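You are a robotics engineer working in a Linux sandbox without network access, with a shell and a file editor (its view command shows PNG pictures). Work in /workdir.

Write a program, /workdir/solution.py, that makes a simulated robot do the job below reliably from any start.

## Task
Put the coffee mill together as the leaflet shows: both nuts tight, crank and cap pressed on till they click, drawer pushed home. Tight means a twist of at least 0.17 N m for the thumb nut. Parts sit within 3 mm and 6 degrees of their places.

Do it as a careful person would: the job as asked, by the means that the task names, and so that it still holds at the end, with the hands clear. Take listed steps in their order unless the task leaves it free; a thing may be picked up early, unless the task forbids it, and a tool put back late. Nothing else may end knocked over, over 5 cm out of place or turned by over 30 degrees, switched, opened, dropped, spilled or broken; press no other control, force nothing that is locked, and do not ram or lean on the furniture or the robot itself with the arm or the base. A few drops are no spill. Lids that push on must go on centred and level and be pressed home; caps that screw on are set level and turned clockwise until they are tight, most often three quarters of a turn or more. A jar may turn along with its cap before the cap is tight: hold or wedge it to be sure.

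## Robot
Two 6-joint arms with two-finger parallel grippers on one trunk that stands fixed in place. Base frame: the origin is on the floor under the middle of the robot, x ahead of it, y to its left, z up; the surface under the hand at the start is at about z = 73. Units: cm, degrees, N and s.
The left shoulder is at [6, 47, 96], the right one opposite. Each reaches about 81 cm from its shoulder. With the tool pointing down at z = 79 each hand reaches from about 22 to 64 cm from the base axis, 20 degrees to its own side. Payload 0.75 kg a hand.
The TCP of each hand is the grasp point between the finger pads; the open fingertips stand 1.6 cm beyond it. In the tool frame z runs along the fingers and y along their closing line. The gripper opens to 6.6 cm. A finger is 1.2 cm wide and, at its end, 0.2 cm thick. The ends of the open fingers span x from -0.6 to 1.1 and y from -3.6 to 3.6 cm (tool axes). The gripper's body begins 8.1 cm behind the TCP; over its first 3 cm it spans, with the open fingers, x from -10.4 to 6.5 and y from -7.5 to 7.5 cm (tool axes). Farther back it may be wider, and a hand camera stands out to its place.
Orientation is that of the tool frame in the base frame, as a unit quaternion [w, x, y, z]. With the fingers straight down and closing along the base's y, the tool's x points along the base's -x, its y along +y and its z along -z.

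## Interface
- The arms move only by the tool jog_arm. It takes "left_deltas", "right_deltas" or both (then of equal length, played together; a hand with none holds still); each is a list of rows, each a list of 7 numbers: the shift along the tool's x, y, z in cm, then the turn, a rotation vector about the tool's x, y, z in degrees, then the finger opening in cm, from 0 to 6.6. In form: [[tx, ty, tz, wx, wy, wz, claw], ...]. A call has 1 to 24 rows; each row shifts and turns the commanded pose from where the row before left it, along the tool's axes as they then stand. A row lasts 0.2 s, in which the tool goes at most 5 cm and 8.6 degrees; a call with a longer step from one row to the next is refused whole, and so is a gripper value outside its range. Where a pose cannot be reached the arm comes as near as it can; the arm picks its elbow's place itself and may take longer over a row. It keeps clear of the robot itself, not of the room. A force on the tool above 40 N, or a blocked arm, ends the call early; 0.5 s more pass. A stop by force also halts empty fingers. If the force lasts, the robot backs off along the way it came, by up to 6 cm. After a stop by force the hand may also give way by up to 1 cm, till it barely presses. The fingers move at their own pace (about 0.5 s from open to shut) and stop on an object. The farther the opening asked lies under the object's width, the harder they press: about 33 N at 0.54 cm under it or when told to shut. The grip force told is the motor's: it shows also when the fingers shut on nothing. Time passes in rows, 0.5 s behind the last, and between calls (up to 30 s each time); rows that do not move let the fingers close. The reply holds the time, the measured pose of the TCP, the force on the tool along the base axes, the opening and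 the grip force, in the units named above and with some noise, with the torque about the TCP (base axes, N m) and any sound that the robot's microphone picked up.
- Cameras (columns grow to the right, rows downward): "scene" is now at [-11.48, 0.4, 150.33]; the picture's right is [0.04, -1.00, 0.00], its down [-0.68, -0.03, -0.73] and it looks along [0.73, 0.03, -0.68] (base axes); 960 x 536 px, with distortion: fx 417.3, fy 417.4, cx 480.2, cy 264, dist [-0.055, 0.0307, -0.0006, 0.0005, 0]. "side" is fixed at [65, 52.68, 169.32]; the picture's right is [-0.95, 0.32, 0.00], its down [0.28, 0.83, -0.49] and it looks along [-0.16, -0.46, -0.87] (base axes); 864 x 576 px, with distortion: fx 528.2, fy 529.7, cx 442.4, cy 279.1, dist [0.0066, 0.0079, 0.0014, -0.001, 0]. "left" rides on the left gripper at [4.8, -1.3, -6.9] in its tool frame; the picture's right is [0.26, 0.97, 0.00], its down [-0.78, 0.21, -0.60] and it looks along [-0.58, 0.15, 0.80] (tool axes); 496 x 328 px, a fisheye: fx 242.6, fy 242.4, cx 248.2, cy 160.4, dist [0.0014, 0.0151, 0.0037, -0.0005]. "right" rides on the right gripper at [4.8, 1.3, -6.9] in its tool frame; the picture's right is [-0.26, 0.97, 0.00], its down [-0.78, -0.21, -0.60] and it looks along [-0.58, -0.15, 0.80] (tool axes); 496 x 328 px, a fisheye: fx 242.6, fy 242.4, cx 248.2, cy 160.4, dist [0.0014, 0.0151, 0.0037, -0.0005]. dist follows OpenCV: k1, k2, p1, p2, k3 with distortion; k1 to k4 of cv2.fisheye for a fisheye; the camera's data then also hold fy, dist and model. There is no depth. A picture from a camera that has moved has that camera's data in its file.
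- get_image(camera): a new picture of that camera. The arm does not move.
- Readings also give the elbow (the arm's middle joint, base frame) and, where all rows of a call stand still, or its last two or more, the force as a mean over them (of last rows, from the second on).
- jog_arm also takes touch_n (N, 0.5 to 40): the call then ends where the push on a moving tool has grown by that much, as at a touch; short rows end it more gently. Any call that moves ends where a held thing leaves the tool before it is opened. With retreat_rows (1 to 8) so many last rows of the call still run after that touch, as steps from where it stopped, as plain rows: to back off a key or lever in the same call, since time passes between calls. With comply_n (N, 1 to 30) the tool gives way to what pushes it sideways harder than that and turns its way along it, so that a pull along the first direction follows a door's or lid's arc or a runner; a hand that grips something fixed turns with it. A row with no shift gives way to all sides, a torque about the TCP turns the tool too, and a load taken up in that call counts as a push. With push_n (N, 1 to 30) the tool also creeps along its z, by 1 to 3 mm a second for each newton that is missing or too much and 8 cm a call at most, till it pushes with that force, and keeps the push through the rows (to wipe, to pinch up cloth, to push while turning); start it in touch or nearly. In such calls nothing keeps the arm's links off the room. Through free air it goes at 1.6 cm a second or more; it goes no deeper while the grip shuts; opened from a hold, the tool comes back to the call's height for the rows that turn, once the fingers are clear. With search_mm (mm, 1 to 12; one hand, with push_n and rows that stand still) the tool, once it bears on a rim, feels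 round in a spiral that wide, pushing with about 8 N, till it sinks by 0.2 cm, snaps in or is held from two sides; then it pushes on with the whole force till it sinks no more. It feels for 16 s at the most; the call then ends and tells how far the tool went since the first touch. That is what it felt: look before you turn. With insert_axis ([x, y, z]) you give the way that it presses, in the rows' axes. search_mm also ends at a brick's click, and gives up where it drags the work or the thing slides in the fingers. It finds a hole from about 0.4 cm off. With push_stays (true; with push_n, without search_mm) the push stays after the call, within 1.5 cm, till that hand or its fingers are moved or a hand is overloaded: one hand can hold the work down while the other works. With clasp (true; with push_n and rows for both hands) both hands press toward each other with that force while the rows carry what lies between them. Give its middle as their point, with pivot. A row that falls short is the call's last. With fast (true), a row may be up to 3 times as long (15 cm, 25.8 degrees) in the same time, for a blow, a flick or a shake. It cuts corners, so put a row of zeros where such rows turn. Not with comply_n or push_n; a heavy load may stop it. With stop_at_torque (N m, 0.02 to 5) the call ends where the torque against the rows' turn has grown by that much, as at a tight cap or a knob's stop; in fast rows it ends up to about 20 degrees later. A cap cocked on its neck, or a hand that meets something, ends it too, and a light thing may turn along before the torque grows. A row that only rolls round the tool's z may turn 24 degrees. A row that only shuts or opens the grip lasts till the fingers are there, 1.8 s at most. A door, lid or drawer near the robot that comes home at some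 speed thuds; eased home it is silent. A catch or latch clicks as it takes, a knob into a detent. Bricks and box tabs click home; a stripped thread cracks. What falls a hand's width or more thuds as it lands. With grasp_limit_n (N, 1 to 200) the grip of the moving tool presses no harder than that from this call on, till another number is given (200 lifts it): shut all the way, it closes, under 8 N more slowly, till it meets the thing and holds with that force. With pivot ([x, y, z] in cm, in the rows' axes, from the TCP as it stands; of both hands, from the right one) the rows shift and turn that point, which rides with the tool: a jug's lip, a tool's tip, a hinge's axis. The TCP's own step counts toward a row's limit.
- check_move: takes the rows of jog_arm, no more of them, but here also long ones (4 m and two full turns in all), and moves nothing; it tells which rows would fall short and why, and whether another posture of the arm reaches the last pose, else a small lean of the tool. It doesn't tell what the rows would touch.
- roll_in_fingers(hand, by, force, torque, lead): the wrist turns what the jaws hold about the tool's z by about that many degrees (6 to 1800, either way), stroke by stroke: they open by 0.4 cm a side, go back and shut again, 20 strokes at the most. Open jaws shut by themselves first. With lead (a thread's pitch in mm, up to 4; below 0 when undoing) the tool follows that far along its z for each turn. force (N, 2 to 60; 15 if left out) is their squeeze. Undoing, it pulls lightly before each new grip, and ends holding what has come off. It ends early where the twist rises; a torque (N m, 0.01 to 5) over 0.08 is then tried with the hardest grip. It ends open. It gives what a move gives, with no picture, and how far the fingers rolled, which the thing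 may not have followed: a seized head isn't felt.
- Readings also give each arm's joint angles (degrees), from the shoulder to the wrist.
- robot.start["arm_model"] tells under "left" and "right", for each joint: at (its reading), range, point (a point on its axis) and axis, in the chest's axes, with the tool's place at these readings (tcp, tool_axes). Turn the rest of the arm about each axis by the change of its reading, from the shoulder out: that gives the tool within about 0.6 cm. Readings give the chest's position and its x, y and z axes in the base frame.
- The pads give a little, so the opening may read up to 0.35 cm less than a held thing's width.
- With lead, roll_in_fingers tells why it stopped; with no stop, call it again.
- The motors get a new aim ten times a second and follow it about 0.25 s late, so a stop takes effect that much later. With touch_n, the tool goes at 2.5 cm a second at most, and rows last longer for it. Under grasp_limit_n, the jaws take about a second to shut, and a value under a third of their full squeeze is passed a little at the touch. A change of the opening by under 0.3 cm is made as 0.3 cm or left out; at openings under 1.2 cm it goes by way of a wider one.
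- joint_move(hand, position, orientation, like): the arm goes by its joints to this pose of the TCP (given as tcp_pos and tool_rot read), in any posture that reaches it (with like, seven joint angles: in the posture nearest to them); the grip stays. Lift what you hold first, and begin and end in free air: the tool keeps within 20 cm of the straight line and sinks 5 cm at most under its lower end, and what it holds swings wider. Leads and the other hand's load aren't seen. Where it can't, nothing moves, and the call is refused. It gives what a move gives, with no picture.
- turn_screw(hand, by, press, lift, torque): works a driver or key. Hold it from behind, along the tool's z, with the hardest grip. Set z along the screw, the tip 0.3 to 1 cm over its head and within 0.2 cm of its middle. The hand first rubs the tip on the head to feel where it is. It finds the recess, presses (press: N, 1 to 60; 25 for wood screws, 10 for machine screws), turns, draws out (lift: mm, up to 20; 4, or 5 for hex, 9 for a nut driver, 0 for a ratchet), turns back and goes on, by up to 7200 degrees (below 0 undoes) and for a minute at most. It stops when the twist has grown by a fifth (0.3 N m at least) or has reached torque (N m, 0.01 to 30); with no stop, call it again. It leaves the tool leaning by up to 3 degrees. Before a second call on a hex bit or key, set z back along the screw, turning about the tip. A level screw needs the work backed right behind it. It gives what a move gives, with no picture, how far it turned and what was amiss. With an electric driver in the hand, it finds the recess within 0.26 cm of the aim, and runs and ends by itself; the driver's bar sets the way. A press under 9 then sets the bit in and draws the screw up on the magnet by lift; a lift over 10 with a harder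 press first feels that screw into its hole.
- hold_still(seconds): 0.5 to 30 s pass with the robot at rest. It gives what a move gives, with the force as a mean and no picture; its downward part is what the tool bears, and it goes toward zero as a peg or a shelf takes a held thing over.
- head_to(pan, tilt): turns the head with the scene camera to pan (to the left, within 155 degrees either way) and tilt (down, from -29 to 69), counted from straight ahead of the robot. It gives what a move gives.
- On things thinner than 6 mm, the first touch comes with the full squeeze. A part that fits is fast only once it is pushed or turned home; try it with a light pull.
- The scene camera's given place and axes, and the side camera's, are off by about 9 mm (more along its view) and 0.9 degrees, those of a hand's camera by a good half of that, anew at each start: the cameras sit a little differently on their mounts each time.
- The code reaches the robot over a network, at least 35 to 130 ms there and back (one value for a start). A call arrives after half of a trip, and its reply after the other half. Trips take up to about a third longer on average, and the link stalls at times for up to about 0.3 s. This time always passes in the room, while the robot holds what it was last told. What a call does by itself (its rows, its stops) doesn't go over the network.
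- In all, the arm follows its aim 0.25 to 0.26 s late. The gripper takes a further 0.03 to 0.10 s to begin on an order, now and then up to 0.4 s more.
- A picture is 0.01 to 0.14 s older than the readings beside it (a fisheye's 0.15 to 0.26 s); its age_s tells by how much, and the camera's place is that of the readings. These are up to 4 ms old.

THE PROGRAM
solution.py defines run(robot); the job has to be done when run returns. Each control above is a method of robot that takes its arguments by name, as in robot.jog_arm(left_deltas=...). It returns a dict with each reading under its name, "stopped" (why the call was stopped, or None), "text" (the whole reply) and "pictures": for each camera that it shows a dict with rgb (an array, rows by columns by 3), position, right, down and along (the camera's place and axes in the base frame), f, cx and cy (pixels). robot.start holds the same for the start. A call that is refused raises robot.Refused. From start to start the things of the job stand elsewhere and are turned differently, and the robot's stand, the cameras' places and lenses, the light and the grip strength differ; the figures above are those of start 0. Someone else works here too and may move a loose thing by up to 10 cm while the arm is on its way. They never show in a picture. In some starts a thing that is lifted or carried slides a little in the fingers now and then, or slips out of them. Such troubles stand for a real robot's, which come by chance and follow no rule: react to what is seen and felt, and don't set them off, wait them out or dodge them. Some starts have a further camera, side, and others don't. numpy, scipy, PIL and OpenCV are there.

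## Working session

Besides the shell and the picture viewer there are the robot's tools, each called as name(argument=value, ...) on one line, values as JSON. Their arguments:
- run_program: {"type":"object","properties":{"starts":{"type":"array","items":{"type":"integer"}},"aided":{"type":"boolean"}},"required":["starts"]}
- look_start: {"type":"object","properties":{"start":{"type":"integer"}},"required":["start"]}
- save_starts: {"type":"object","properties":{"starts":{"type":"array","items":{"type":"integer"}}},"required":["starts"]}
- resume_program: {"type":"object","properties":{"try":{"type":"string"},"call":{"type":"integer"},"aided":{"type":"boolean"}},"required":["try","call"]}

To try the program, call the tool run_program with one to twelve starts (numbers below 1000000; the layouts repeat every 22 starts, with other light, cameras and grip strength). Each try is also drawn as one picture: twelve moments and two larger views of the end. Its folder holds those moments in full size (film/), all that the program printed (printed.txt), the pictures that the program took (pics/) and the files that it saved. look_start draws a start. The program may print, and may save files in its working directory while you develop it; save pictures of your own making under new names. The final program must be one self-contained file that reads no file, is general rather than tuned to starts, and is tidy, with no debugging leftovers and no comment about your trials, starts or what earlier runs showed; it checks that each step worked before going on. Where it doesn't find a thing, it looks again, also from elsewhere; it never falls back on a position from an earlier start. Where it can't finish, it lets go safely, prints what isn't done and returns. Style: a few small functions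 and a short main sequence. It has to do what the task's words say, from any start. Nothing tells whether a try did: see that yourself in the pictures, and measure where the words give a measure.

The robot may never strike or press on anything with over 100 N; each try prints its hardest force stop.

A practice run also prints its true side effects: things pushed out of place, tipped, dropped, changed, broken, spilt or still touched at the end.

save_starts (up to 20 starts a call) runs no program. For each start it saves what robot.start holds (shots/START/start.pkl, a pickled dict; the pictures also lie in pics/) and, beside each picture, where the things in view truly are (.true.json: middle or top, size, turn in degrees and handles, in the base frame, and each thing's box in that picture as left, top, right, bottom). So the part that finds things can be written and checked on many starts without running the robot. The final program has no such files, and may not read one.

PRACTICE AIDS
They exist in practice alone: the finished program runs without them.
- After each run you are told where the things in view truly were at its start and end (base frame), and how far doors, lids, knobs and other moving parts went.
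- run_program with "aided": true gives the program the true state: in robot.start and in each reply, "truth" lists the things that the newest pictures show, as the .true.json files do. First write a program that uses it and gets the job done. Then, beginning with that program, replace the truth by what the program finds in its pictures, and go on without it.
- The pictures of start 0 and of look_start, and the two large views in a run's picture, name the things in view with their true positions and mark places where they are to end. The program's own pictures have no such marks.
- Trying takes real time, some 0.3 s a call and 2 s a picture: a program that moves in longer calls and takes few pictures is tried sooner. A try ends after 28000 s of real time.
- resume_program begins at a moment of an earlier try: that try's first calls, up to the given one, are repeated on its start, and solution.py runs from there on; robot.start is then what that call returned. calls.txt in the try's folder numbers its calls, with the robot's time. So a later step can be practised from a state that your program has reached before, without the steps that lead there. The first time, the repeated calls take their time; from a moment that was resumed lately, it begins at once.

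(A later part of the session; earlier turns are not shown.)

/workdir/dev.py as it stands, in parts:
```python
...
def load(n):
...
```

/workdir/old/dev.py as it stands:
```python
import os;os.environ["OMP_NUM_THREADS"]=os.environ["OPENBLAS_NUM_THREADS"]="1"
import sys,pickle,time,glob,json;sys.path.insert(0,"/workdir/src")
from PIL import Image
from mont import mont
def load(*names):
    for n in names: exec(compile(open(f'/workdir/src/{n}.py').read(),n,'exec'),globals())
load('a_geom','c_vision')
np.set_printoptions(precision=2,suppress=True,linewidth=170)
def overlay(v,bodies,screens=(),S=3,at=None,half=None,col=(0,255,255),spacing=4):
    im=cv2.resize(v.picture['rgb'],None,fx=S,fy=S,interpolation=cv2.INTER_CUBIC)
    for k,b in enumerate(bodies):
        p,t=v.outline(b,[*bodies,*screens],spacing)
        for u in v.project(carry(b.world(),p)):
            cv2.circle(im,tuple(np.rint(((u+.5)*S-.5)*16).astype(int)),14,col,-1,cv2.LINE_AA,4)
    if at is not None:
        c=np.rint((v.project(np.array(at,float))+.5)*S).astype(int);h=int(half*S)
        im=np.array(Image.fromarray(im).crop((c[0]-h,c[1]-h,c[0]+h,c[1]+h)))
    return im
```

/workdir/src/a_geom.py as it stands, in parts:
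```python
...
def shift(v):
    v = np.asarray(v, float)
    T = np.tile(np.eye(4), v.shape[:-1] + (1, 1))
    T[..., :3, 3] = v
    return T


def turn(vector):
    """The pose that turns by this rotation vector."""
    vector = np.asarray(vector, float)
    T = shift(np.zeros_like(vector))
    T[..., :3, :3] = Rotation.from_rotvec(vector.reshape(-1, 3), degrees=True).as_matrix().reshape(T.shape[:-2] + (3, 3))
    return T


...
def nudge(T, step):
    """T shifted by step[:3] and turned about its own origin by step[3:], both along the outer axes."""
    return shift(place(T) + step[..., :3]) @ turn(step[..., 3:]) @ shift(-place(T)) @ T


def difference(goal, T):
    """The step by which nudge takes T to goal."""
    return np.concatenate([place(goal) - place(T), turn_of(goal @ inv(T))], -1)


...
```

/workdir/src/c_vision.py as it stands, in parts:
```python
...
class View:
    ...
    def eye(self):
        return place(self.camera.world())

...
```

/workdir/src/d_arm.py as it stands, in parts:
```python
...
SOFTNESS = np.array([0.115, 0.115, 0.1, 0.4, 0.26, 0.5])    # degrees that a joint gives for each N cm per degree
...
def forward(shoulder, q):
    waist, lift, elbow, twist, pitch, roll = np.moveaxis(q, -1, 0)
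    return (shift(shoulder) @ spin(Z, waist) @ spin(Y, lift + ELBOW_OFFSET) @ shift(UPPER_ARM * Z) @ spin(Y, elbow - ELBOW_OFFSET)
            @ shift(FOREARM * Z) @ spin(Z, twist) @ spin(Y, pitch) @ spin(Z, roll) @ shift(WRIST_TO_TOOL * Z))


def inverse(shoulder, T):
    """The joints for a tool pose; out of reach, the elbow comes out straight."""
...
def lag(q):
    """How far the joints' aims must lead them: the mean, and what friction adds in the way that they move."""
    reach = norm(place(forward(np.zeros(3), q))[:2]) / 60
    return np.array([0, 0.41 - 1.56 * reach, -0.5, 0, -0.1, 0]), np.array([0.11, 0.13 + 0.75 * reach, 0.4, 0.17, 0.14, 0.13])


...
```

```bash
cd /workdir && sed -n '/CHECKPOINT 8/,/CHECKPOINT 9/p' runs/040_start45/log.txt | awk '$1>=1212' | grep -v "followed\|study" | sed "s/{'push_n.*} pos/SEARCH pos/; s/M \[[^]]*\]//" | cut -c1-200 | awk '{ if ($4=="jog" && $0 !~ /heard|SEARCH/ && NR%2) next; print }' | head -150
```

```text
1213 2086  160    jog r 1 claw 0.0  pos [55.05, -4.66, 94.13] F [1.1, 0.7, 2.8]  gap 1.68 32.5 
1213 2086  160   eased True 5 [ 0.03 -0.15 -0.85] left [-0.01  0.02  0.22  0.28 -0.26  0.11]
1215 2088  160   measure spindle cap off [-0.04  0.23  1.09 -0.2   0.13 -0.34] sup 0.64 box 0.73 lean [ 0.76 -0.21] mill [ 0.32  0.08 -0.14] true [-0.1  0.2 18.5] tilt 1 yaw -46.0 err [ 0.03 -0.1   0.
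1217 2091  160    jog r 1 claw 0.0  pos [55.13, -4.62, 94.07] F [4.6, 3.9, 6.0]  gap 1.68 33.2 
1219 2092  160    jog r 1 claw 0.0  pos [55.08, -4.66, 94.08] F [6.3, 8.9, 7.9]  gap 1.68 33.1 
1219 2092  160   eased False 4 [ 0.04 -0.23 -0.59] left [-0.03 -0.18 -0.54  0.41  0.38  0.16]
1221 2094  161   measure spindle cap off [-0.08  0.34  1.07  0.01 -0.85 -0.15] sup 0.66 box 0.69 lean [0.75 0.05] mill [ 0.31 -0.   -0.06] true [-0.1  0.1 18.5] tilt 1 yaw -46.0 err [0.02 0.1  0.07]
1222 2102  161    jog r 3 claw 0.0 SEARCH pos [54.95, -5.16, 93.23] F [-2.1, -3.8, -0.2]  gap 1.68 33.0 !!['the right tool went since the first touch: [-0.09, -0.48, -0.85]', 'stopped in row 3 (right 
1223 2103  161    jog r 2 claw 0.0  pos [55.03, -5.12, 93.43] F [4.7, 6.6, -4.1]  gap 1.68 32.8 
1225 2105  161   measure spindle cap off [-0.09 -0.07  0.41  1.47 -2.07 -0.03] sup 0.69 box 0.70 lean [0.63 0.23] mill [ 0.26 -0.01  0.1 ] true [-0.1 -0.3 17.9] tilt 2 yaw -46.0 err [0.02 0.09 0.01]
1227 2109  162   measure spindle cap off [-0.04 -0.18  0.46  1.66 -2.15 -0.04] sup 0.70 box 0.70 lean [0.64 0.42] mill [ 0.25 -0.02  0.1 ] true [-0.1 -0.3 17.9] tilt 2 yaw -46.0 err [0.02 0.1  0.06]
1229 2111  162    jog r 1 claw 0.0  pos [55.08, -4.79, 94.47] F [-9.3, -10.3, -1.3]  gap 1.68 33.0 
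1230 2111  162   eased False 3 [ 0.04  0.18 -0.56] left [-0.1  -0.04 -1.37 -0.83  0.84  0.3 ]
1232 2113  162   measure spindle cap off [ 0.05  0.05  1.28  0.65 -0.37 -0.55] sup 0.65 box 0.66 lean [0.84 0.02] mill [ 0.26 -0.05  0.2 ] true [ 0.  -0.1 18.7] tilt 1 yaw -46.0 err [0.04 0.14 0.08]
1232 2113  162 > let_go 
1234 2114  162    jog r 2 claw 3.2  pos [55.25, -4.8, 94.62] F [0.6, 0.3, -4.7]  gap 3.17 0.1 
1237 2117  163   sits spindle cap True [0.37 0.16] sup 0.31 60 true [1.7 4.7 8.5] tilt 0 yaw -58.0 err [-1.7 -4.7  9.2]
1237 2117  163 > press_home 
1238 2118  163    jog l 24 claw 6.6  pos [38.15, 36.06, 103.58] F [9.4, -3.5, 2.4]  gap 6.6 0.1 
1240 2119  163    jog r 2 claw 3.0  pos [55.33, -4.65, 100.46] F [4.6, 4.0, -4.0]  gap 3.17 0.2 
1242 2120  163    jog r 6 claw 3.0  pos [55.68, -4.45, 97.78] F [3.2, 2.1, 2.8]  gap 3.17 0.0 
1243 2121  163   top [ 0.01  0.06  0.27 -0.13  0.07 -0.  ] sup 0.17 true [1.7 4.7 8.5] tilt 0 yaw -58.0 err [-1.69 -4.64  9.27]
1244 2121  163    jog r 1 claw 3.0  pos [55.64, -4.53, 97.4] F [-6.9, -5.3, -0.9]  gap 3.17 0.1 
1246 2121  163    jog r 1 claw 3.0  pos [55.78, -4.61, 96.97] F [3.0, 2.1, 2.7]  gap 3.17 0.0 
1248 2122  163    jog r 1 claw 3.0  pos [55.79, -4.64, 96.54] F [0.6, 0.4, 3.2]  gap 3.17 0.1 
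1250 2122  163    jog r 1 claw 3.0  pos [55.73, -4.65, 95.97] F [2.0, 1.7, 3.6]  gap 3.17 0.0 
1250 2122  163   eased True 7 [ 0.06 -0.15 -1.82] left [-0.02  0.   -0.08 -0.12  0.11  0.07]
1251 2123  163    jog r 2 claw 0.0  pos [55.7, -4.72, 95.82] F [-1.6, -1.0, 1.8]  gap 0.0 26.0 
1253 2123  163    jog r 1 claw 0.0  pos [55.84, -4.63, 95.36] F [3.8, 1.6, 3.5]  gap 0.0 25.9 
1255 2123  163    jog r 1 claw 0.0  pos [55.8, -4.63, 94.94] F [4.8, 3.8, 3.2]  gap 0.0 25.9 
1257 2128  163    jog r 1 claw 0.0  pos [55.71, -4.59, 94.67] F [3.5, 3.4, 3.6]  gap 0.0 25.6 
1259 2129  163    jog r 1 claw 0.0  pos [55.65, -4.6, 94.37] F [4.9, 4.3, 3.5]  gap 0.0 25.8 
1259 2129  163   eased True 8 [ 0.02  0.08 -1.33] left [ 0.09 -0.06  0.12 -0.04 -0.25  0.09]
1260 2129  163    jog r 1 claw 0.0  pos [55.74, -4.54, 94.33] F [5.4, 5.1, 5.3]  gap 0.0 25.0 
1262 2131  163    jog r 1 claw 0.0  pos [55.65, -4.62, 94.31] F [-5.1, -3.9, 4.1]  gap 0.0 25.5 
1264 2132  163    jog r 1 claw 0.0  pos [55.72, -4.48, 94.28] F [6.7, 7.5, 12.0]  gap 0.0 25.5 
1266 2134  163    jog r 1 claw 0.0  pos [55.64, -4.57, 94.3] F [-7.1, -4.8, 10.2]  gap 0.0 26.5 
1268 2135  163    jog r 1 claw 0.0  pos [55.78, -4.43, 94.28] F [4.4, 4.5, 16.0]  gap 0.0 25.3 
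1270 2136  163    jog r 1 claw 0.0  pos [55.61, -4.49, 94.25] F [-4.4, -1.2, 15.7]  gap 0.0 25.5 
1272 2138  163    jog r 1 claw 0.0  pos [55.67, -4.6, 94.24] F [0.4, 2.0, 21.6]  gap 0.0 25.8 
1274 2139  163    jog r 1 claw 0.0  pos [55.69, -4.52, 94.24] F [-5.7, -3.7, 22.1]  gap 0.0 25.7 
1276 2141  163    jog r 1 claw 0.0  pos [55.68, -4.51, 94.23] F [-11.7, -7.9, 22.8]  gap 0.0 26.4 
1278 2142  163    jog r 1 claw 0.0  pos [55.71, -4.43, 94.2] F [7.0, 7.0, 31.7]  gap 0.0 25.8 
1280 2143  163    jog r 1 claw 0.0  pos [55.71, -4.47, 94.21] F [3.5, 6.4, 35.5]  gap 0.0 25.8 
1281 2144  163   pressed 0 22 right tilt 34 az 38 [3.5, 6.4, 35.5]
1282 2145  163 TROUBLE in press_home the spindle cap did not click
1282 2145  163 TROUBLE in assemble the spindle cap did not click
1282 2145  163 > recover 
1284 2145  163    jog r 2 claw 0.0  pos [55.84, -4.52, 99.75] F [6.4, 5.3, 0.2]  gap 0.0 25.4 
1285 2146  163 > assemble 
1287 2149  164   overview mill [ 0.42  0.19 -0.23] sup 0.56 board [55.27 -4.62 74.61] true [0.3 0.2 0. ]
1288 2149  164    jog r 2 claw 6.6  pos [33.63, -39.39, 103.93] F [5.9, 0.9, 1.1]  gap 6.58 0.0 
1290 2151  164    jog r 4 claw 6.6  pos [54.54, -4.91, 96.41] F [-10.4, -8.0, -1.2]  gap 6.58 0.1 
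1293 2153  164    jog r 24 claw 6.6  pos [54.44, -5.81, 98.95] F [3.9, 3.7, 4.4]  gap 6.58 0.1 
1295 2155  164    jog r 3 claw 6.6  pos [54.48, -5.81, 95.98] F [-9.1, -7.4, -1.7]  gap 6.58 0.1 
1296 2157  164   sits spindle cap False [0.02 0.17] sup 0.29 104 true [1.7 4.7 8.5] tilt 0 yaw -58.0 err [-1.78 -4.79  9.02]
1296 2157  164 > locate 
1298 2159  165    jog r 24 claw 6.6  pos [35.08, -38.55, 104.0] F [6.0, 1.2, 0.1]  gap 6.58 0.1 
1301 2161  165   overview mill [ 0.42  0.19 -0.18] sup 0.56 board [55.27 -4.62 74.61] true [0.3 0.2 0. ]
1303 2163  165    jog r 24 claw 6.6  pos [49.39, -24.1, 108.54] F [-6.3, -6.9, -2.3]  gap 6.58 0.0 
1305 2164  165    jog r 8 claw 6.6  pos [52.63, -4.89, 94.04] F [-6.7, -10.3, 1.2]  gap 6.58 0.1 
1308 2166  166    jog r 18 claw 6.6  pos [52.05, -7.98, 106.02] F [1.5, 2.2, -4.1]  gap 6.58 0.0 
1310 2169  167   identify spindle cap False sup 0.55 [52.76 -4.61 83.03] tilt 78.9@6 yaw 95.4 true [1.7 4.7 8.5] tilt 0 yaw -58.0 err [-3.75 -4.79  0.07]
1312 2171  167    jog r 21 claw 6.6  pos [33.66, -39.39, 103.93] F [8.0, 2.6, 2.2]  gap 6.58 0.2 
1314 2172  167   overview mill [ 0.42  0.19 -0.32] sup 0.57 board [55.27 -4.62 74.61] true [0.3 0.2 0. ]
1314 2173  167 > survey 
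1316 2174  167    jog l 11 claw 6.6  pos [35.31, 32.63, 97.58] F [1.4, 0.4, 5.0]  gap 6.6 0.0 
1320 2177  168    jog l 15 claw 6.6  pos [58.69, 16.36, 92.85] F [-15.2, 3.7, -0.4]  gap 6.6 0.0 
1324 2180  168    jog l 18 claw 6.6  pos [34.36, 40.65, 103.89] F [6.9, -3.0, 1.8]  gap 6.6 0.0 
1326 2182  168    jog r 24 claw 6.6  pos [37.63, -42.38, 99.51] F [7.5, 1.6, 1.7]  gap 6.58 0.1 
1329 2184  168    jog r 11 claw 6.6  pos [51.47, -40.94, 98.35] F [-8.7, -3.5, -1.6]  gap 6.58 0.1 
1333 2186  168    jog r 15 claw 6.6  pos [34.62, -18.66, 97.84] F [7.4, 7.6, -0.6]  gap 6.58 0.2 
1337 2189  168   overview mill [ 0.41  0.19 -0.31] sup 0.57 board [55.27 -4.62 74.61] true [0.3 0.2 0. ]
1337 2194  172   found spindle cap [2.01 4.89 8.5 ] true [1.7 4.7 8.5] tilt 0 yaw -58.0 err [-0.12  0.01 -0.03]
1337 2194  172   found grounds drawer [-16.17  18.52   1.4 ] true [-16.2  18.3   1.4] tilt 20 yaw 176.0 err [-0.48 -0.06 -0.03]
1339 2196  172    jog l 24 claw 6.6  pos [56.44, 8.66, 91.49] F [-11.0, 9.2, -0.9]  gap 6.6 0.0 
1342 2198  173    jog l 4 claw 6.6  pos [56.33, 0.99, 91.82] F [17.6, -17.5, 0.2]  gap 6.6 0.0 
1344 2200  173    jog l 12 claw 6.6  pos [51.31, 0.66, 91.47] F [12.7, -12.4, -1.8]  gap 6.6 0.1 
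1346 2202  173   identify spindle cap True sup 0.69 [57.26  0.3  82.23] tilt 1.2@-64 yaw -91.0 true [1.7 4.7 8.5] tilt 0 yaw -58.0 err [-0.1   0.02 -0.01]
1346 2202  173 > fetch 
1346 2203  174 > pick left spindle cap tilt 53 az -67 v depth 0.45
1348 2204  174    jog l 3 claw 3.2  pos [51.32, 0.75, 91.62] F [13.6, -13.8, -1.6]  gap 3.2 0.1 
1350 2205  174    jog l 3 claw 3.2  pos [55.27, 2.49, 88.36] F [-10.6, 7.6, 1.9]  gap 3.2 0.1 
1353 2206  174    jog l 10 claw 3.2  pos [56.03, -0.27, 84.14] F [-10.3, 6.7, 4.3]  gap 3.2 0.0 
1356 2208  174    jog l 1 claw 3.2  pos [55.98, -0.33, 83.71] F [2.3, -1.9, 2.7]  gap 3.2 0.1 
1358 2208  174    jog l 1 claw 3.2  pos [56.01, -0.2, 83.21] F [0.8, -0.4, 3.9]  gap 3.2 0.0 
1358 2208  174   eased True 4 [-0.07  0.11 -0.94] left [ 0.03  0.04 -0.08  0.04  0.01  0.11]
1359 2209  174    jog l 2 claw 0.0  pos [56.03, -0.15, 83.17] F [0.1, -0.8, 4.2]  gap 1.68 32.9 
1359 2209  174 > lift 
1360 2210  174    jog l 9 claw 0.0  pos [56.23, -0.15, 87.12] F [2.9, -2.9, -6.1]  gap 1.68 32.9 
1361 2211  174 > insert 
1362 2212  174    jog l 11 claw 0.0  pos [53.97, 1.52, 105.52] F [12.6, -10.2, -1.4]  gap 1.68 32.8 
1364 2214  174    jog l 3 claw 0.0  pos [53.01, -4.36, 107.12] F [-9.2, 13.7, -3.9]  gap 1.68 32.4 
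1365 2215  174 > pass_gate 1.0
1367 2217  174    jog r 24 claw 6.6  pos [55.3, -11.97, 96.71] F [-8.5, -4.6, -0.3]  gap 6.58 0.2 
1370 2219  175   measure spindle cap off [ 0.16  0.04  2.11 -1.15 -0.54 -0.18] sup 0.67 box 0.76 lean [ 0.57 -0.24] mill [ 0.31  0.12 -0.45] true [ 0.1 -0.2 19.5] tilt 0 yaw -15.0 err [0.01 0.15 0.11]
1372 2220  175    jog l 1 claw 0.0  pos [53.97, -6.1, 94.88] F [-9.6, 14.2, -0.7]  gap 1.68 33.2 
1373 2220  175   eased True 3 [-0.16 -0.04 -0.76] left [ 0.03  0.05 -0.02  0.05  0.19  0.1 ]
1375 2222  175   measure spindle cap off [ 0.04  0.02  1.32 -0.07 -0.35 -0.14] sup 0.69 box 0.78 lean [ 0.68 -0.08] mill [ 0.28  0.1  -0.39] true [ 0.  -0.2 18.8] tilt 1 yaw -15.0 err [0.02 0.09 0.02]
1376 2222  175    jog l 1 claw 0.0  pos [54.01, -6.19, 94.79] F [-7.6, 10.2, 0.2]  gap 1.68 32.9 
1378 2223  175    jog l 1 claw 0.0  pos [54.05, -6.17, 94.39] F [-7.5, 10.8, 0.8]  gap 1.68 33.2 
1380 2225  175    jog l 1 claw 0.0  pos [54.04, -6.15, 93.94] F [2.6, -4.1, 3.5]  gap 1.68 33.1 
1380 2225  175   eased True 5 [-0.04 -0.02 -0.82] left [-0.   -0.02  0.08 -0.14  0.07 -0.09]
1382 2226  176   measure spindle cap off [ 0.08  0.01  0.36 -0.25 -0.12  0.01] sup 0.70 box 0.72 lean [ 0.54 -0.11] mill [ 0.26  0.09 -0.32] true [ 0.1 -0.2 17.8] tilt 1 yaw -15.0 err [-0.04  0.12  0.
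1384 2229  176   measure spindle cap off [ 0.06 -0.09  0.32 -0.27 -0.06  0.01] sup 0.70 box 0.74 lean [-0.26  0.06] mill [ 0.24  0.1  -0.34] true [ 0.1 -0.2 17.8] tilt 1 yaw -15.0 err [-0.03  0.11  0.
1385 2231  176    jog l 1 claw 0.0  pos [54.08, -6.19, 93.74] F [6.6, -9.9, 4.1]  gap 1.68 32.9 
1387 2232  176    jog l 1 claw 0.0  pos [54.09, -6.15, 93.72] F [2.0, -2.0, 5.8]  gap 1.68 32.7 
1388 2233  176   eased False 4 [-0.06  0.09 -0.42] left [-0.06  0.09 -0.3   0.36  0.23  0.01]
1390 2235  177   measure spindle cap off [ 0.09 -0.05  0.15  0.06 -0.16 -0.22] sup 0.71 box 0.76 lean [0. 0.] mill [ 0.28  0.12 -0.16] true [ 0.1 -0.1 17.6] tilt 1 yaw -15.0 err [-0.01  0.04  0.04]
1390 2235  177 > let_go 
1392 2237  177    jog l 2 claw 3.2  pos [54.03, -6.15, 93.61] F [3.9, -6.1, -0.5]  gap 3.17 0.0 !!['heard: snap']
1395 2238  177   sits spindle cap True [0.11 0.03] sup 0.78 97 true [ 0.1 -0.2 17.7] tilt 1 yaw -15.0 err [-0.1   0.2  -0.09]
1395 2238  177 > press_home 
1396 2240  177    jog l 24 claw 3.2  pos [39.78, 37.5, 103.9] F [7.2, -3.4, 1.4]  gap 3.17 0.1 
1398 2240  177    jog r 2 claw 3.0  pos [55.39, -11.76, 96.65] F [0.5, -0.1, 0.8]  gap 2.98 0.0 
1400 2242  177    jog r 16 claw 3.0  pos [55.77, -4.52, 99.01] F [-13.4, -12.3, -3.9]  gap 2.98 0.0 
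1402 2243  177   top [ 0.03 -0.11  0.15  0.25  0.3  -0.  ] sup 0.62 true [ 0.1 -0.2 17.7] tilt 1 yaw -15.0 err [-0.07  0.08 -0.05]
1404 2243  177    jog r 1 claw 3.0  pos [55.84, -4.71, 96.3] F [15.2, 12.9, 1.2]  gap 2.98 0.0 
1405 2244  177   eased True 3 [ 0.05 -0.24 -1.16] left [-0.01  0.01 -0.02  0.01  0.1   0.03]
1407 2244  177    jog r 1 claw 0.0  pos [55.86, -4.83, 95.85] F [8.8, 7.2, 2.6]  gap 0.0 25.8 
1409 2245  177    jog r 1 claw 0.0  pos [55.83, -4.85, 95.41] F [-3.6, -3.0, 0.6]  gap 0.0 25.3 
1411 2245  177    jog r 1 claw 0.0  pos [55.91, -4.83, 95.34] F [-2.7, -1.8, 2.7]  gap 0.0 25.5 
1411 2245  177   eased False 5 [-0.01  0.02 -1.45] left [-0.04 -0.01 -0.8  -0.4  -0.07 -0.14]
1412 2246  177    jog r 1 claw 0.0  pos [55.96, -4.77, 95.24] F [0.4, -0.4, 5.8]  gap 0.0 25.6 
1414 2247  178    jog r 1 claw 0.0  pos [56.06, -4.65, 95.23] F [7.7, 8.0, 12.8]  gap 0.0 25.7 
1416 2248  178    jog r 1 claw 0.0  pos [55.92, -4.78, 95.21] F [7.8, 7.0, 14.8]  gap 0.0 26.2 
1418 2250  178    jog r 1 claw 0.0  pos [55.87, -4.79, 95.21] F [-3.4, -1.6, 13.8]  gap 0.0 26.5 
1420 2252  178    jog r 1 claw 0.0  pos [55.95, -4.73, 95.2] F [-8.5, -5.1, 15.9]  gap 0.0 26.0 
1422 2253  178    jog r 3 claw 0.0  pos [56.01, -4.74, 95.27] F [0.0, 0.2, -1.6]  gap 0.0 25.7 
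1422 2253  178   pressed 0 11 right tilt 34 az 41 [4.2, 5.1, 20.4]
1423 2254  178    jog r 8 claw 0.0  pos [56.05, -4.74, 99.32] F [1.1, -0.9, -5.4]  gap 0.0 25.9 
1423 2254  178 CHECKPOINT 9 call 1423
```

```bash
cd /workdir && for r in runs/040_start* runs/038_start{33,35,39}; do echo == $r; sed -n '/CHECKPOINT 8/,/CHECKPOINT 9/p' $r/log.txt | grep "measure spindle cap\|heard\|sits\|pressed\|  top\|let_go" | sed 's/lean.*true/true/; s/M \[[^]]*\]//' | cut -c1-150 | tail -7; python3 - <<EOF
import pickle
try:
    D=pickle.load(open('$r/ck_9.pkl','rb'));T=D['truth'];print('   after:',[(n,T[n][0]['centre'],T[n][0]['tilt']) for n in ('spindle cap','mill crank','burr spindle','setting collar')])
except Exception as e: pass
EOF
done 2>&1
```

```text
== runs/040_start45
1384 2229  176   measure spindle cap off [ 0.06 -0.09  0.32 -0.27 -0.06  0.01] sup 0.70 box 0.74 true [ 0.1 -0.2 17.8] tilt 1 yaw -15.0 err [-0.03  0.
1390 2235  177   measure spindle cap off [ 0.09 -0.05  0.15  0.06 -0.16 -0.22] sup 0.71 box 0.76 true [ 0.1 -0.1 17.6] tilt 1 yaw -15.0 err [-0.01  0.
1390 2235  177 > let_go 
1392 2237  177    jog l 2 claw 3.2  pos [54.03, -6.15, 93.61] F [3.9, -6.1, -0.5]  gap 3.17 0.0 !!['heard: snap']
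1395 2238  177   sits spindle cap True [0.11 0.03] sup 0.78 97 true [ 0.1 -0.2 17.7] tilt 1 yaw -15.0 err [-0.1   0.2  -0.09]
1402 2243  177   top [ 0.03 -0.11  0.15  0.25  0.3  -0.  ] sup 0.62 true [ 0.1 -0.2 17.7] tilt 1 yaw -15.0 err [-0.07  0.08 -0.05]
1422 2253  178   pressed 0 11 right tilt 34 az 41 [4.2, 5.1, 20.4]
   after: [('spindle cap', [55.9, -4.5, 92.2], 1), ('mill crank', [55.9, -8.2, 91.5], 1), ('burr spindle', [55.8, -4.4, 87.1], 1), ('setting collar', [55.8, -4.4, 89.2], 0)]
== runs/040_start46
1329 2294  170   measure spindle cap off [-0.08 -0.06  0.34 -0.46  0.24 -0.62] sup 0.72 box 0.57 true [-0.1 -0.2 17.8] tilt 1 yaw 168.0 err [0.02 0.15
1336 2300  171   measure spindle cap off [-0.    0.01  0.14  0.46 -0.4   0.8 ] sup 0.68 box 0.71 true [ 0.  -0.  17.6] tilt 0 yaw 169.0 err [-0.01  0.
1336 2300  171 > let_go 
1341 2304  171   sits spindle cap True [0.11 0.07] sup 0.67 98 true [ 0.  -0.1 17.7] tilt 1 yaw 169.0 err [-0.01  0.1  -0.09]
1348 2308  172   top [ 0.02 -0.08  0.14  0.35  0.28 -0.  ] sup 0.68 true [ 0.  -0.1 17.7] tilt 1 yaw 169.0 err [ 0.02  0.01 -0.06]
1360 2312  172    jog l 1 claw 0.0  pos [55.23, -0.46, 94.44] F [6.0, -6.3, 6.4]  gap 0.0 24.6 !!['heard: snap']
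1361 2313  172   pressed 1 3 left tilt 42 az -33 [6.0, -6.3, 6.4]
   after: [('spindle cap', [55.5, -0.1, 92.0], 1), ('mill crank', [55.3, -3.8, 91.5], 1), ('burr spindle', [55.5, 0.1, 87.1], 1), ('setting collar', [55.4, 0.0, 89.2], 0)]
== runs/040_start47
1359 2281  183   measure spindle cap off [-0.09 -0.17  0.39 -0.18  0.67 -0.35] sup 0.71 box 0.66 true [-0.1 -0.2 17.8] tilt 0 yaw 125.0 err [0.01 0.04
1365 2286  183   measure spindle cap off [ 0.01  0.08  0.14  0.8  -0.98  0.25] sup 0.67 box 0.67 true [-0.   0.1 17.6] tilt 1 yaw 125.0 err [-0.01 -0.
1365 2286  183 > let_go 
1370 2290  184   sits spindle cap True [0.16 0.07] sup 0.64 88 true [-0.1 -0.3 17.7] tilt 2 yaw 125.0 err [ 0.06  0.31 -0.04]
1376 2294  184   top [ 0.01 -0.1   0.16  0.85  0.28 -0.  ] sup 0.59 true [-0.1 -0.3 17.7] tilt 2 yaw 125.0 err [ 0.08  0.2  -0.04]
1391 2300  184    jog r 1 claw 0.0  pos [55.33, -10.48, 94.65] F [9.9, 8.0, 11.1]  gap 0.0 26.3 !!['heard: snap']
1392 2300  184   pressed 1 3 right tilt 26 az 31 [9.9, 8.0, 11.1]
   after: [('spindle cap', [55.1, -10.4, 92.0], 2), ('mill crank', [54.6, -14.1, 91.5], 2), ('burr spindle', [55.1, -10.2, 87.1], 2), ('setting collar', [55.1, -10.3, 89.2], 0)]
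== runs/040_start48
1371 2341  174   measure spindle cap off [ 0.06 -0.03  2.35  0.12  0.09  0.87] sup 0.73 box 0.78 true [ 0.   0.1 19.7] tilt 0 yaw -133.0 err [ 0.01 -0
1378 2345  174   measure spindle cap off [-0.14 -0.14  1.27 -0.11 -0.27 -0.26] sup 0.72 box 0.80 true [-0.1  0.1 18.7] tilt 0 yaw -134.0 err [-0.09 -0
1385 2348  175   measure spindle cap off [-0.05  0.19  0.49 -0.17 -0.15 -0.27] sup 0.69 box 0.81 true [ 0.   0.2 17.9] tilt 1 yaw -133.0 err [-0.07  0
1387 2350  175   measure spindle cap off [ 0.01  0.26  0.36 -0.52  0.09 -0.92] sup 0.71 box 0.59 true [ 0.   0.2 17.9] tilt 1 yaw -133.0 err [ 0.01  0
1390 2352  176   measure spindle cap off [-0.17  0.11 -0.55 -0.53  0.34 -0.55] sup 0.65 box 0.65 true [-0.1  0.  16.9] tilt 1 yaw -133.0 err [-0.07  0
1390 2352  176 > let_go 
1395 2355  176   sits spindle cap False [-0.47  0.36] sup 0.18 92 true [-0.1 -0.1  8.5] tilt 0 yaw -133.0 err [0.04 0.46 8.53]
== runs/040_start49
1233 2168  169   measure spindle cap off [-0.   -0.14  0.45 -0.86  0.2  -0.17] sup 0.71 box 0.73 true [ 0.1 -0.3 17.8] tilt 0 yaw 154.0 err [-0.03  0.
1240 2174  170   measure spindle cap off [ 0.03  0.01  0.14  0.43 -0.47  0.2 ] sup 0.71 box 0.75 true [ 0.   0.  17.6] tilt 1 yaw 154.0 err [0.02 0.  
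1240 2175  170 > let_go 
1245 2178  171   sits spindle cap True [0.16 0.25] sup 0.69 102 true [ 0.1 -0.3 17.7] tilt 1 yaw 154.0 err [-0.05  0.3  -0.04]
1251 2182  171   top [-0.05 -0.11  0.22  0.57  0.11 -0.  ] sup 0.71 true [ 0.1 -0.3 17.7] tilt 1 yaw 154.0 err [-0.1   0.18  0.02]
1262 2188  171    jog r 1 claw 0.0  pos [54.88, -0.81, 95.24] F [-2.0, -0.6, 8.2]  gap 0.0 22.0 !!['heard: snap']
1263 2189  171   pressed 1 4 right tilt 41 az 33 [-2.0, -0.6, 8.2]
   after: [('spindle cap', [55.5, -1.0, 92.0], 1), ('mill crank', [54.9, -4.6, 91.5], 1), ('burr spindle', [55.5, -0.9, 87.1], 1), ('setting collar', [55.6, -0.9, 89.2], 0)]
== runs/040_start50
1152 2074  143   measure spindle cap off [ 0.01 -0.11  0.45 -0.58  0.44 -0.41] sup 0.67 box 0.66 true [ 0.1 -0.2 17.9] tilt 1 yaw -65.0 err [-0.09  0.
1158 2081  144   measure spindle cap off [ 0.04  0.06  0.13 -0.22  0.28  0.3 ] sup 0.66 box 0.67 true [ 0.1  0.  17.6] tilt 1 yaw -65.0 err [-0.06  0.
1158 2081  144 > let_go 
1163 2085  144   sits spindle cap True [0.13 0.11] sup 0.66 94 true [ 0.1 -0.2 17.7] tilt 1 yaw -65.0 err [-0.1   0.2  -0.07]
1169 2089  145   top [-0.02 -0.08  0.18  0.43  0.09 -0.  ] sup 0.63 true [ 0.1 -0.2 17.7] tilt 1 yaw -65.0 err [-0.12  0.11 -0.02]
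1182 2095  145    jog r 1 claw 0.0  pos [55.07, 0.62, 95.24] F [4.8, 5.2, 10.4]  gap 0.0 22.7 !!['heard: snap']
1183 2096  145   pressed 1 5 right tilt 43 az 36 [4.8, 5.2, 10.4]
   after: [('spindle cap', [55.8, 0.1, 92.0], 1), ('mill crank', [55.8, -3.6, 91.5], 1), ('burr spindle', [55.8, 0.2, 87.1], 1), ('setting collar', [55.8, 0.2, 89.2], 0)]
== runs/040_start51
1571 2461  245   measure spindle cap off [-0.03 -0.02  0.52 -0.06 -0.27 -0.21] sup 0.64 box 0.75 true [-0.1 -0.1 18. ] tilt 1 yaw -91.0 err [0.05 0.09
1578 2466  245   measure spindle cap off [ 0.04  0.02  0.14  0.38 -0.57  0.18] sup 0.66 box 0.75 true [ 0.  -0.  17.6] tilt 1 yaw -91.0 err [0.03 0.02
1578 2466  245 > let_go 
1583 2470  246   sits spindle cap True [0.19 0.25] sup 0.74 105 true [ 0.  -0.3 17.7] tilt 2 yaw -91.0 err [-0.03  0.3  -0.01]
1590 2474  246   top [ 0.02 -0.09  0.14  0.2   0.25 -0.  ] sup 0.62 true [ 0.  -0.3 17.7] tilt 2 yaw -91.0 err [-0.    0.21 -0.06]
1600 2478  246    jog r 1 claw 0.0  pos [54.99, -4.87, 95.17] F [4.1, 4.3, 10.2]  gap 0.0 25.3 !!['heard: snap']
1601 2479  246   pressed 1 3 right tilt 33 az 33 [4.1, 4.3, 10.2]
   after: [('spindle cap', [55.1, -5.3, 92.0], 2), ('mill crank', [54.7, -9.0, 91.5], 2), ('burr spindle', [55.1, -5.2, 87.1], 2), ('setting collar', [55.1, -5.2, 89.2], 0)]
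== runs/040_start55
1328 2264  168   measure spindle cap off [-0.11 -0.27  0.27 -0.17 -0.06 -0.17] sup 0.68 box 0.47 true [-0.  -0.4 17.8] tilt 1 yaw -142.0 err [-0.04  0
1334 2269  169   measure spindle cap off [ 0.02 -0.1   0.19  0.62 -0.42  0.43] sup 0.67 box 0.52 true [ 0.1 -0.2 17.6] tilt 1 yaw -142.0 err [-0.1   0
1334 2269  169 > let_go 
1339 2274  170   sits spindle cap True [0.12 0.13] sup 0.67 106 true [ 0.  -0.3 17.7] tilt 2 yaw -141.0 err [-0.04  0.3  -0.08]
1346 2278  170   top [ 0.02 -0.1   0.14  1.11  0.41 -0.  ] sup 0.62 true [ 0.  -0.3 17.7] tilt 2 yaw -141.0 err [-0.02  0.17 -0.06]
1361 2283  170    jog r 1 claw 0.0  pos [55.1, -6.44, 94.91] F [-2.9, -2.8, 8.8]  gap 0.0 25.9 !!['heard: snap']
1362 2284  170   pressed 1 4 right tilt 31 az 41 [-2.9, -2.8, 8.8]
   after: [('spindle cap', [54.9, -6.2, 92.1], 2), ('mill crank', [54.4, -9.9, 91.5], 2), ('burr spindle', [54.9, -6.1, 87.1], 2), ('setting collar', [54.9, -6.1, 89.2], 0)]
== runs/040_start57
== runs/040_start59
1214 2010  160   measure spindle cap off [ 0.02 -0.16  0.47 -0.07  0.53 -0.21] sup 0.63 box 0.68 true [ 0.  -0.1 17.9] tilt 1 yaw 98.0 err [ 0.03 -0.0
1220 2016  161   measure spindle cap off [ 0.07  0.07  0.14  0.25 -1.36  0.13] sup 0.65 box 0.65 true [ 0.1  0.1 17.6] tilt 2 yaw 98.0 err [-0.05 -0.0
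1220 2017  161 > let_go 
1225 2021  162   sits spindle cap True [0.12 0.2 ] sup 0.72 106 true [ 0.1 -0.1 17.7] tilt 1 yaw 98.0 err [-0.11  0.09 -0.08]
1232 2026  162   top [-0.01 -0.07  0.16  0.43  0.34 -0.  ] sup 0.66 true [ 0.1 -0.1 17.7] tilt 1 yaw 98.0 err [-0.12  0.01 -0.04]
1245 2031  162    jog r 1 claw 0.0  pos [55.54, -4.64, 94.56] F [9.2, 8.1, 11.2]  gap 0.0 23.3 !!['heard: snap']
1246 2032  162   pressed 1 2 right tilt 36 az 38 [9.2, 8.1, 11.2]
   after: [('spindle cap', [55.7, -4.9, 92.0], 1), ('mill crank', [55.3, -8.6, 91.5], 1), ('burr spindle', [55.7, -4.8, 87.1], 1), ('setting collar', [55.7, -4.8, 89.2], 0)]
== runs/040_start64
1211 2144  151   measure spindle cap off [ 0.13 -0.18  0.41  1.1  -1.58 -0.1 ] sup 0.62 box 0.44 true [ 0.1 -0.3 17.9] tilt 3 yaw -45.0 err [0.   0.1 
1216 2152  151   measure spindle cap off [ 0.13 -0.04  1.03  0.53 -0.45  0.52] sup 0.66 box 0.43 true [ 0.2 -0.2 18.4] tilt 2 yaw -45.0 err [-0.09  0.
1216 2152  152 > let_go 
1221 2155  152   sits spindle cap True [0.48 0.14] sup 0.52 55 true [ 0.2 -0.2 17.9] tilt 16 yaw -45.0 err [-0.21  0.19 -0.2 ]
1227 2159  152   top [ 0.05 -0.07  0.43  0.2   0.11 -0.  ] sup 0.58 true [ 0.2 -0.2 17.9] tilt 16 yaw -45.0 err [-0.15  0.12  0.03]
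1242 2165  152    jog r 1 claw 0.0  pos [56.11, -10.46, 95.01] F [8.3, 6.7, 10.5]  gap 0.0 25.9 !!['heard: snap']
1243 2165  152   pressed 1 3 right tilt 27 az 37 [8.3, 6.7, 10.5]
   after: [('spindle cap', [55.7, -10.6, 92.1], 3), ('mill crank', [55.5, -14.3, 91.4], 3), ('burr spindle', [55.7, -10.4, 87.1], 3), ('setting collar', [55.7, -10.5, 89.2], 0)]
== runs/040_start65
1194 2020  156   measure spindle cap off [ 0.03 -0.24  0.45  0.62 -0.17 -0.29] sup 0.73 box 0.46 true [-0.  -0.4 17.9] tilt 1 yaw -60.0 err [0.03 0.16
1200 2026  157   measure spindle cap off [ 0.05 -0.04  0.15  0.35  0.17  0.63] sup 0.71 box 0.52 true [ 0.1 -0.  17.6] tilt 1 yaw -59.0 err [-0.05 -0.
1200 2026  157 > let_go 
1205 2031  157   sits spindle cap True [0.08 0.16] sup 0.67 101 true [ 0.1 -0.3 17.7] tilt 2 yaw -59.0 err [-0.09  0.3  -0.12]
1212 2036  158   top [ 0.04 -0.09  0.12  0.89  0.21 -0.  ] sup 0.67 true [ 0.1 -0.3 17.7] tilt 2 yaw -59.0 err [-0.05  0.19 -0.08]
1224 2041  158    jog r 1 claw 0.0  pos [56.31, -10.37, 94.47] F [9.9, 8.1, 10.9]  gap 0.0 26.1 !!['heard: snap']
1225 2041  158   pressed 1 3 right tilt 28 az 28 [9.9, 8.1, 10.9]
   after: [('spindle cap', [55.8, -10.1, 92.0], 2), ('mill crank', [55.7, -13.8, 91.5], 2), ('burr spindle', [55.8, -9.9, 87.1], 2), ('setting collar', [55.8, -10.0, 89.2], 0)]
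== runs/038_start33
1684 2439  163   measure spindle cap off [-0.03 -0.02  1.29 -0.04 -0.11  0.18] sup 0.69 box 0.69 true [-0.1 -0.3 18.8] tilt 0 yaw -84.0 err [ 0.09  0.
1692 2444  164   measure spindle cap off [ 0.03 -0.07  0.61 -0.63  0.2  -0.68] sup 0.66 box 0.70 true [-0.1 -0.3 17.9] tilt 1 yaw -84.0 err [0.12 0.15
1694 2446  164   measure spindle cap off [-0.06 -0.18  0.41 -0.44  0.29 -0.95] sup 0.67 box 0.45 true [-0.1 -0.3 17.9] tilt 0 yaw -84.0 err [0.05 0.13
1701 2456  165   measure spindle cap off [-0.   -0.05  0.19 -0.26 -0.02  0.92] sup 0.69 box 0.71 true [-0.  -0.1 17.6] tilt 1 yaw -83.0 err [0.   0.05
1701 2456  165 > let_go 
1703 2458  165    jog r 2 claw 3.2  pos [56.11, -5.68, 93.61] F [-0.2, -0.4, -0.9]  gap 3.17 0.0 !!['heard: snap']
1706 2460  165   sits spindle cap True [0.18 0.24] sup 0.74 105 true [-0.  -0.3 17.7] tilt 2 yaw -83.0 err [ 0.02  0.3  -0.02]
   after: [('spindle cap', [56.0, -4.8, 92.2], 2), ('mill crank', [56.1, -8.4, 91.5], 2), ('burr spindle', [56.0, -4.6, 87.1], 2), ('setting collar', [56.0, -4.6, 89.2], 0)]
== runs/038_start35
1290 2551  136   measure spindle cap off [-0.08  0.01  1.3  -0.34  0.11 -0.57] sup 0.67 box 0.76 true [-0.1 -0.1 18.7] tilt 1 yaw -68.0 err [-0.01  0.
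1297 2557  136   measure spindle cap off [-0.03 -0.02  0.39  0.23 -0.52 -0.34] sup 0.71 box 0.75 true [-0.1 -0.1 17.8] tilt 1 yaw -68.0 err [0.06 0.02
1299 2559  137   measure spindle cap off [-0.02 -0.08  0.39  0.22 -0.6  -0.34] sup 0.71 box 0.74 true [-0.1 -0.1 17.8] tilt 1 yaw -68.0 err [0.07 0.03
1305 2566  138   measure spindle cap off [-0.01  0.05  0.18 -0.21  0.32  0.4 ] sup 0.73 box 0.75 true [-0.   0.1 17.6] tilt 1 yaw -68.0 err [ 0.01 -0.
1305 2566  138 > let_go 
1307 2568  138    jog r 2 claw 3.2  pos [54.94, 1.51, 93.39] F [-2.5, -3.2, -1.9]  gap 3.19 0.0 !!['heard: snap']
1310 2570  138   sits spindle cap True [0.17 0.21] sup 0.73 106 true [-0.1 -0.2 17.7] tilt 2 yaw -67.0 err [ 0.06  0.21 -0.03]
   after: [('spindle cap', [55.9, 0.5, 92.2], 2), ('mill crank', [55.3, -3.2, 91.5], 2), ('burr spindle', [55.9, 0.6, 87.1], 2), ('setting collar', [55.9, 0.5, 89.2], 0)]
== runs/038_start39
1222 2301  119   measure spindle cap off [-0.11  0.04  1.1   0.01  0.36  0.28] sup 0.61 box 0.74 true [-0.1 -0.2 18.5] tilt 1 yaw 173.0 err [-0.02  0.
1232 2308  119   measure spindle cap off [-0.11 -0.16  0.24 -0.83  1.38 -0.39] sup 0.63 box 0.68 true [-0.1 -0.2 17.7] tilt 1 yaw 173.0 err [0.01 0.06
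1234 2310  120   measure spindle cap off [-0.13 -0.17  0.22 -1.09  2.   -0.32] sup 0.62 box 0.65 true [-0.1 -0.3 17.7] tilt 1 yaw 173.0 err [-0.    0.
1241 2316  121   measure spindle cap off [-0.02 -0.09  0.14 -0.34 -0.11 -0.16] sup 0.59 box 0.71 true [ 0.  -0.1 17.6] tilt 1 yaw 173.0 err [-0.02  0.
1241 2317  121 > let_go 
1243 2318  121    jog r 2 claw 3.2  pos [54.83, 1.07, 93.16] F [8.0, 9.9, 0.9]  gap 3.17 0.1 !!['heard: snap']
1246 2320  121   sits spindle cap True [0.05 0.14] sup 0.65 89 true [ 0.  -0.2 17.7] tilt 1 yaw 173.0 err [ 0.    0.2  -0.15]
   after: [('spindle cap', [55.7, 0.3, 92.2], 1), ('mill crank', [55.8, -3.4, 91.5], 1), ('burr spindle', [55.8, 0.4, 87.1], 1), ('setting collar', [55.7, 0.4, 89.2], 0)]
```

```bash
cd /workdir && cat > t_a.py <<'EOF'
from dev import *
A=[]
for run in sorted(glob.glob('runs/040_start*')):
    rows,st=pickle.load(open(run+'/rows.pkl','rb'))
    for side in ('left','right'):
        sh=np.array([6.0,47 if side=='left' else -47,96])
        def told(d):
            T=shift(d[side+'_tcp_pos']);T[:3,:3]=Rotation.from_quat(np.roll(d[side+'_tool_rot'],-1)).as_matrix();return T
        C=np.eye(4);D=[]
        for s,rs,o,d in rows:
            if s!=side: continue
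            if o or d['stopped']: break
            for r in rs: C=C@shift(r[:3])@turn(r[3:6])
            q=inverse(sh,told(d));T=forward(sh,q);J=difference(forward(sh,q+np.eye(6)),T)
            D.append((C,q,J[:,:3]@d[side+'_ft_force']+np.radians(J[:,3:])@d[side+'_torque']*100,lag(q)[0],len(rs),J[:,:3]@d[side+'_ft_force']))
        D=D[:250]
        Cs,Q,tau,sag,n,tf=map(np.array,zip(*D));q0=inverse(sh,told(st));S0=forward(sh,q0+lag(q0)[0])
        f=lambda x:(inverse(sh,nudge(S0,x[:6])@Cs)-Q-sag+x[6:]*tau).ravel()
        r=least_squares(f,np.r_[np.zeros(6),SOFTNESS],loss='soft_l1',f_scale=.1);e=f(r.x).reshape(-1,6)
        print(run[5:],side,len(D),'x0',r.x[:6],'S',np.round(r.x[6:],3),'med',np.median(e,0),'mad',1.5*np.median(abs(e-np.median(e,0)),0))
EOF
python3 t_a.py | sed 's/  */ /g'
```

```text
040_start45 left 250 x0 [-0.16 0.11 0.51 -0.24 -0.23 -0.12] S [ 0.03 0.07 0.08 0.53 -0.08 0.46] med [-0.01 0.14 0.02 0.02 0.11 0.04] mad [0.16 0.31 0.22 0.38 0.3 0.35]
040_start45 right 174 x0 [-0.05 -0.07 0.13 -0.09 -0.01 -0.11] S [-0. 0.2 0.08 0.38 0.01 0.25] med [0.01 0.13 0.02 0.01 0.15 0.04] mad [0.21 0.57 0.24 0.32 0.29 0.31]
040_start46 left 88 x0 [-0.07 0.06 0.15 0.01 -0.09 0.07] S [-0. 0.18 0.1 0.05 -0.01 0.17] med [-0. 0.01 -0.01 -0. 0.05 -0.03] mad [0.15 0.81 0.2 0.26 0.23 0.31]
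040_start46 right 250 x0 [ 0.01 -0.01 -0.08 -0.29 0.07 0.05] S [ 0.02 0.2 0.09 0.41 0.01 -0.27] med [-0. 0.17 -0.01 0.01 0.1 -0. ] mad [0.17 0.77 0.27 0.35 0.29 0.36]
040_start47 left 250 x0 [-0.15 0.08 0.44 -0.1 -0.2 -0.13] S [ 0.05 0.12 0.07 0.47 -0.07 0.52] med [0. 0.23 0.02 0.01 0.27 0.01] mad [0.16 0.44 0.37 0.41 0.4 0.44]
040_start47 right 250 x0 [-0.05 -0.06 0.12 -0.08 0. 0.06] S [ 0.01 0.16 0.1 0.24 -0. -0.2 ] med [0. 0.18 0.02 0.01 0.1 0.01] mad [0.16 0.61 0.3 0.28 0.36 0.33]
040_start48 left 250 x0 [-0.14 0.13 0.46 -0.29 -0.37 0. ] S [ 0.02 0.04 0.08 0.43 -0.05 -0.34] med [-0.01 0.08 0.01 -0.01 0.1 0.01] mad [0.14 0.26 0.23 0.31 0.31 0.36]
040_start48 right 250 x0 [-0.04 -0.06 0.08 -0.05 0.08 -0. ] S [ 0.01 0.18 0.11 0.23 -0.02 0.02] med [-0.01 0.11 0.02 0.02 0.11 0.01] mad [0.15 0.79 0.25 0.35 0.28 0.33]
040_start49 left 250 x0 [-0.09 0.15 0.44 -0.18 -0.36 -0.07] S [ 0.04 0.07 0.09 0.39 -0.09 -0.41] med [-0. 0.15 0.01 0.01 0.12 0.03] mad [0.12 0.36 0.28 0.39 0.34 0.33]
040_start49 right 173 x0 [-0.04 -0.1 0.12 -0.02 -0.06 -0.05] S [ 0.01 0.18 0.09 0.17 0.01 -0.26] med [-0. 0.1 0.01 0. 0.08 0.01] mad [0.14 0.45 0.27 0.34 0.25 0.33]
040_start50 left 250 x0 [-0.13 0.13 0.38 -0.14 -0.32 -0.15] S [ 0.02 0.09 0.07 0.3 -0.05 -0.1 ] med [ 0.01 0.14 0.04 0. 0.17 -0.01] mad [0.18 0.35 0.32 0.32 0.3 0.34]
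040_start50 right 250 x0 [-0.03 -0.07 0.15 -0.01 0.05 -0.03] S [ 0.02 0.15 0.1 0.28 -0.02 0.56] med [-0. 0.14 0. 0.03 0.08 0.03] mad [0.16 0.95 0.28 0.32 0.32 0.34]
040_start51 left 250 x0 [-0.15 0.07 0.45 -0.16 -0.21 -0.06] S [ 0.02 0.12 0.08 0.41 -0.05 0.1 ] med [-0. 0.12 0. -0.03 0.15 -0.02] mad [0.13 0.36 0.23 0.28 0.34 0.34]
040_start51 right 250 x0 [-0.01 -0.04 0.01 -0.12 0.06 -0.04] S [0.02 0.18 0.08 0.3 0.02 0.3 ] med [0. 0.08 0.02 0.02 0.1 0.03] mad [0.16 0.89 0.22 0.26 0.28 0.29]
040_start55 left 250 x0 [-0.09 0.16 0.58 -0.29 -0.38 -0.08] S [ 0.03 0.04 0.09 0.43 -0.07 0.78] med [-0. 0.12 0.01 -0. 0.19 0.05] mad [0.13 0.51 0.38 0.38 0.39 0.39]
040_start55 right 71 x0 [-0.04 -0.11 0.08 -0.12 -0.05 -0.04] S [-0.02 0.18 0.1 0.44 0.03 -0.42] med [-0.01 0.14 -0.03 -0. 0.12 -0.02] mad [0.13 0.87 0.28 0.43 0.3 0.36]
040_start57 left 250 x0 [-0.12 0.06 0.51 -0.27 -0.24 -0.07] S [ 0.02 0.07 0.08 0.35 -0.03 -0.3 ] med [-0. 0.13 0.02 0.02 0.14 0.05] mad [0.14 0.4 0.4 0.37 0.34 0.41]
040_start57 right 250 x0 [-0.05 -0.08 0.11 -0.01 0.04 -0.08] S [ 0.02 0.16 0.1 0.29 -0.02 0.24] med [-0. 0.08 0.05 0.03 0.08 -0.01] mad [0.16 0.73 0.32 0.38 0.32 0.36]
040_start59 left 250 x0 [-0.12 0.05 0.37 -0.15 -0.11 0.01] S [ 0.02 0.12 0.09 0.29 -0.05 -0.04] med [-0. 0.12 0. 0. 0.15 0.03] mad [0.14 0.58 0.24 0.41 0.36 0.32]
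040_start59 right 250 x0 [-0.04 -0.06 0.14 0.03 0.01 -0.06] S [ 0.01 0.19 0.1 0.3 -0.02 0.53] med [0.01 0.08 0.05 0.03 0.04 0. ] mad [0.11 0.65 0.25 0.34 0.28 0.29]
040_start64 left 250 x0 [-0.17 0.14 0.75 -0.21 -0.61 -0. ] S [ 0.05 0.03 0.09 0.57 -0.07 0.4 ] med [ 0. 0.22 -0.04 -0.01 0.2 -0. ] mad [0.14 0.42 0.3 0.38 0.38 0.4 ]
040_start64 right 145 x0 [-0.09 0.09 -0. 0.28 0.04 -0.09] S [ 0.02 0.19 0.06 0.33 0.03 -0.52] med [ 0.01 0.15 0.05 0.02 0.09 -0.04] mad [0.21 0.53 0.27 0.35 0.29 0.29]
040_start65 left 250 x0 [-0.19 0.09 0.48 -0.13 -0.14 -0.13] S [ 0.04 0.13 0.04 0.47 -0.05 0.85] med [0.01 0.1 0.03 0.02 0.22 0.05] mad [0.16 0.41 0.48 0.37 0.45 0.44]
040_start65 right 250 x0 [-0.11 -0.05 0.26 -0.02 -0.11 -0.02] S [ 0.01 0.13 0.09 0.15 -0. 0.88] med [-0. 0.06 0.01 0.04 0.1 0.04] mad [0.14 0.45 0.31 0.37 0.36 0.31]
```

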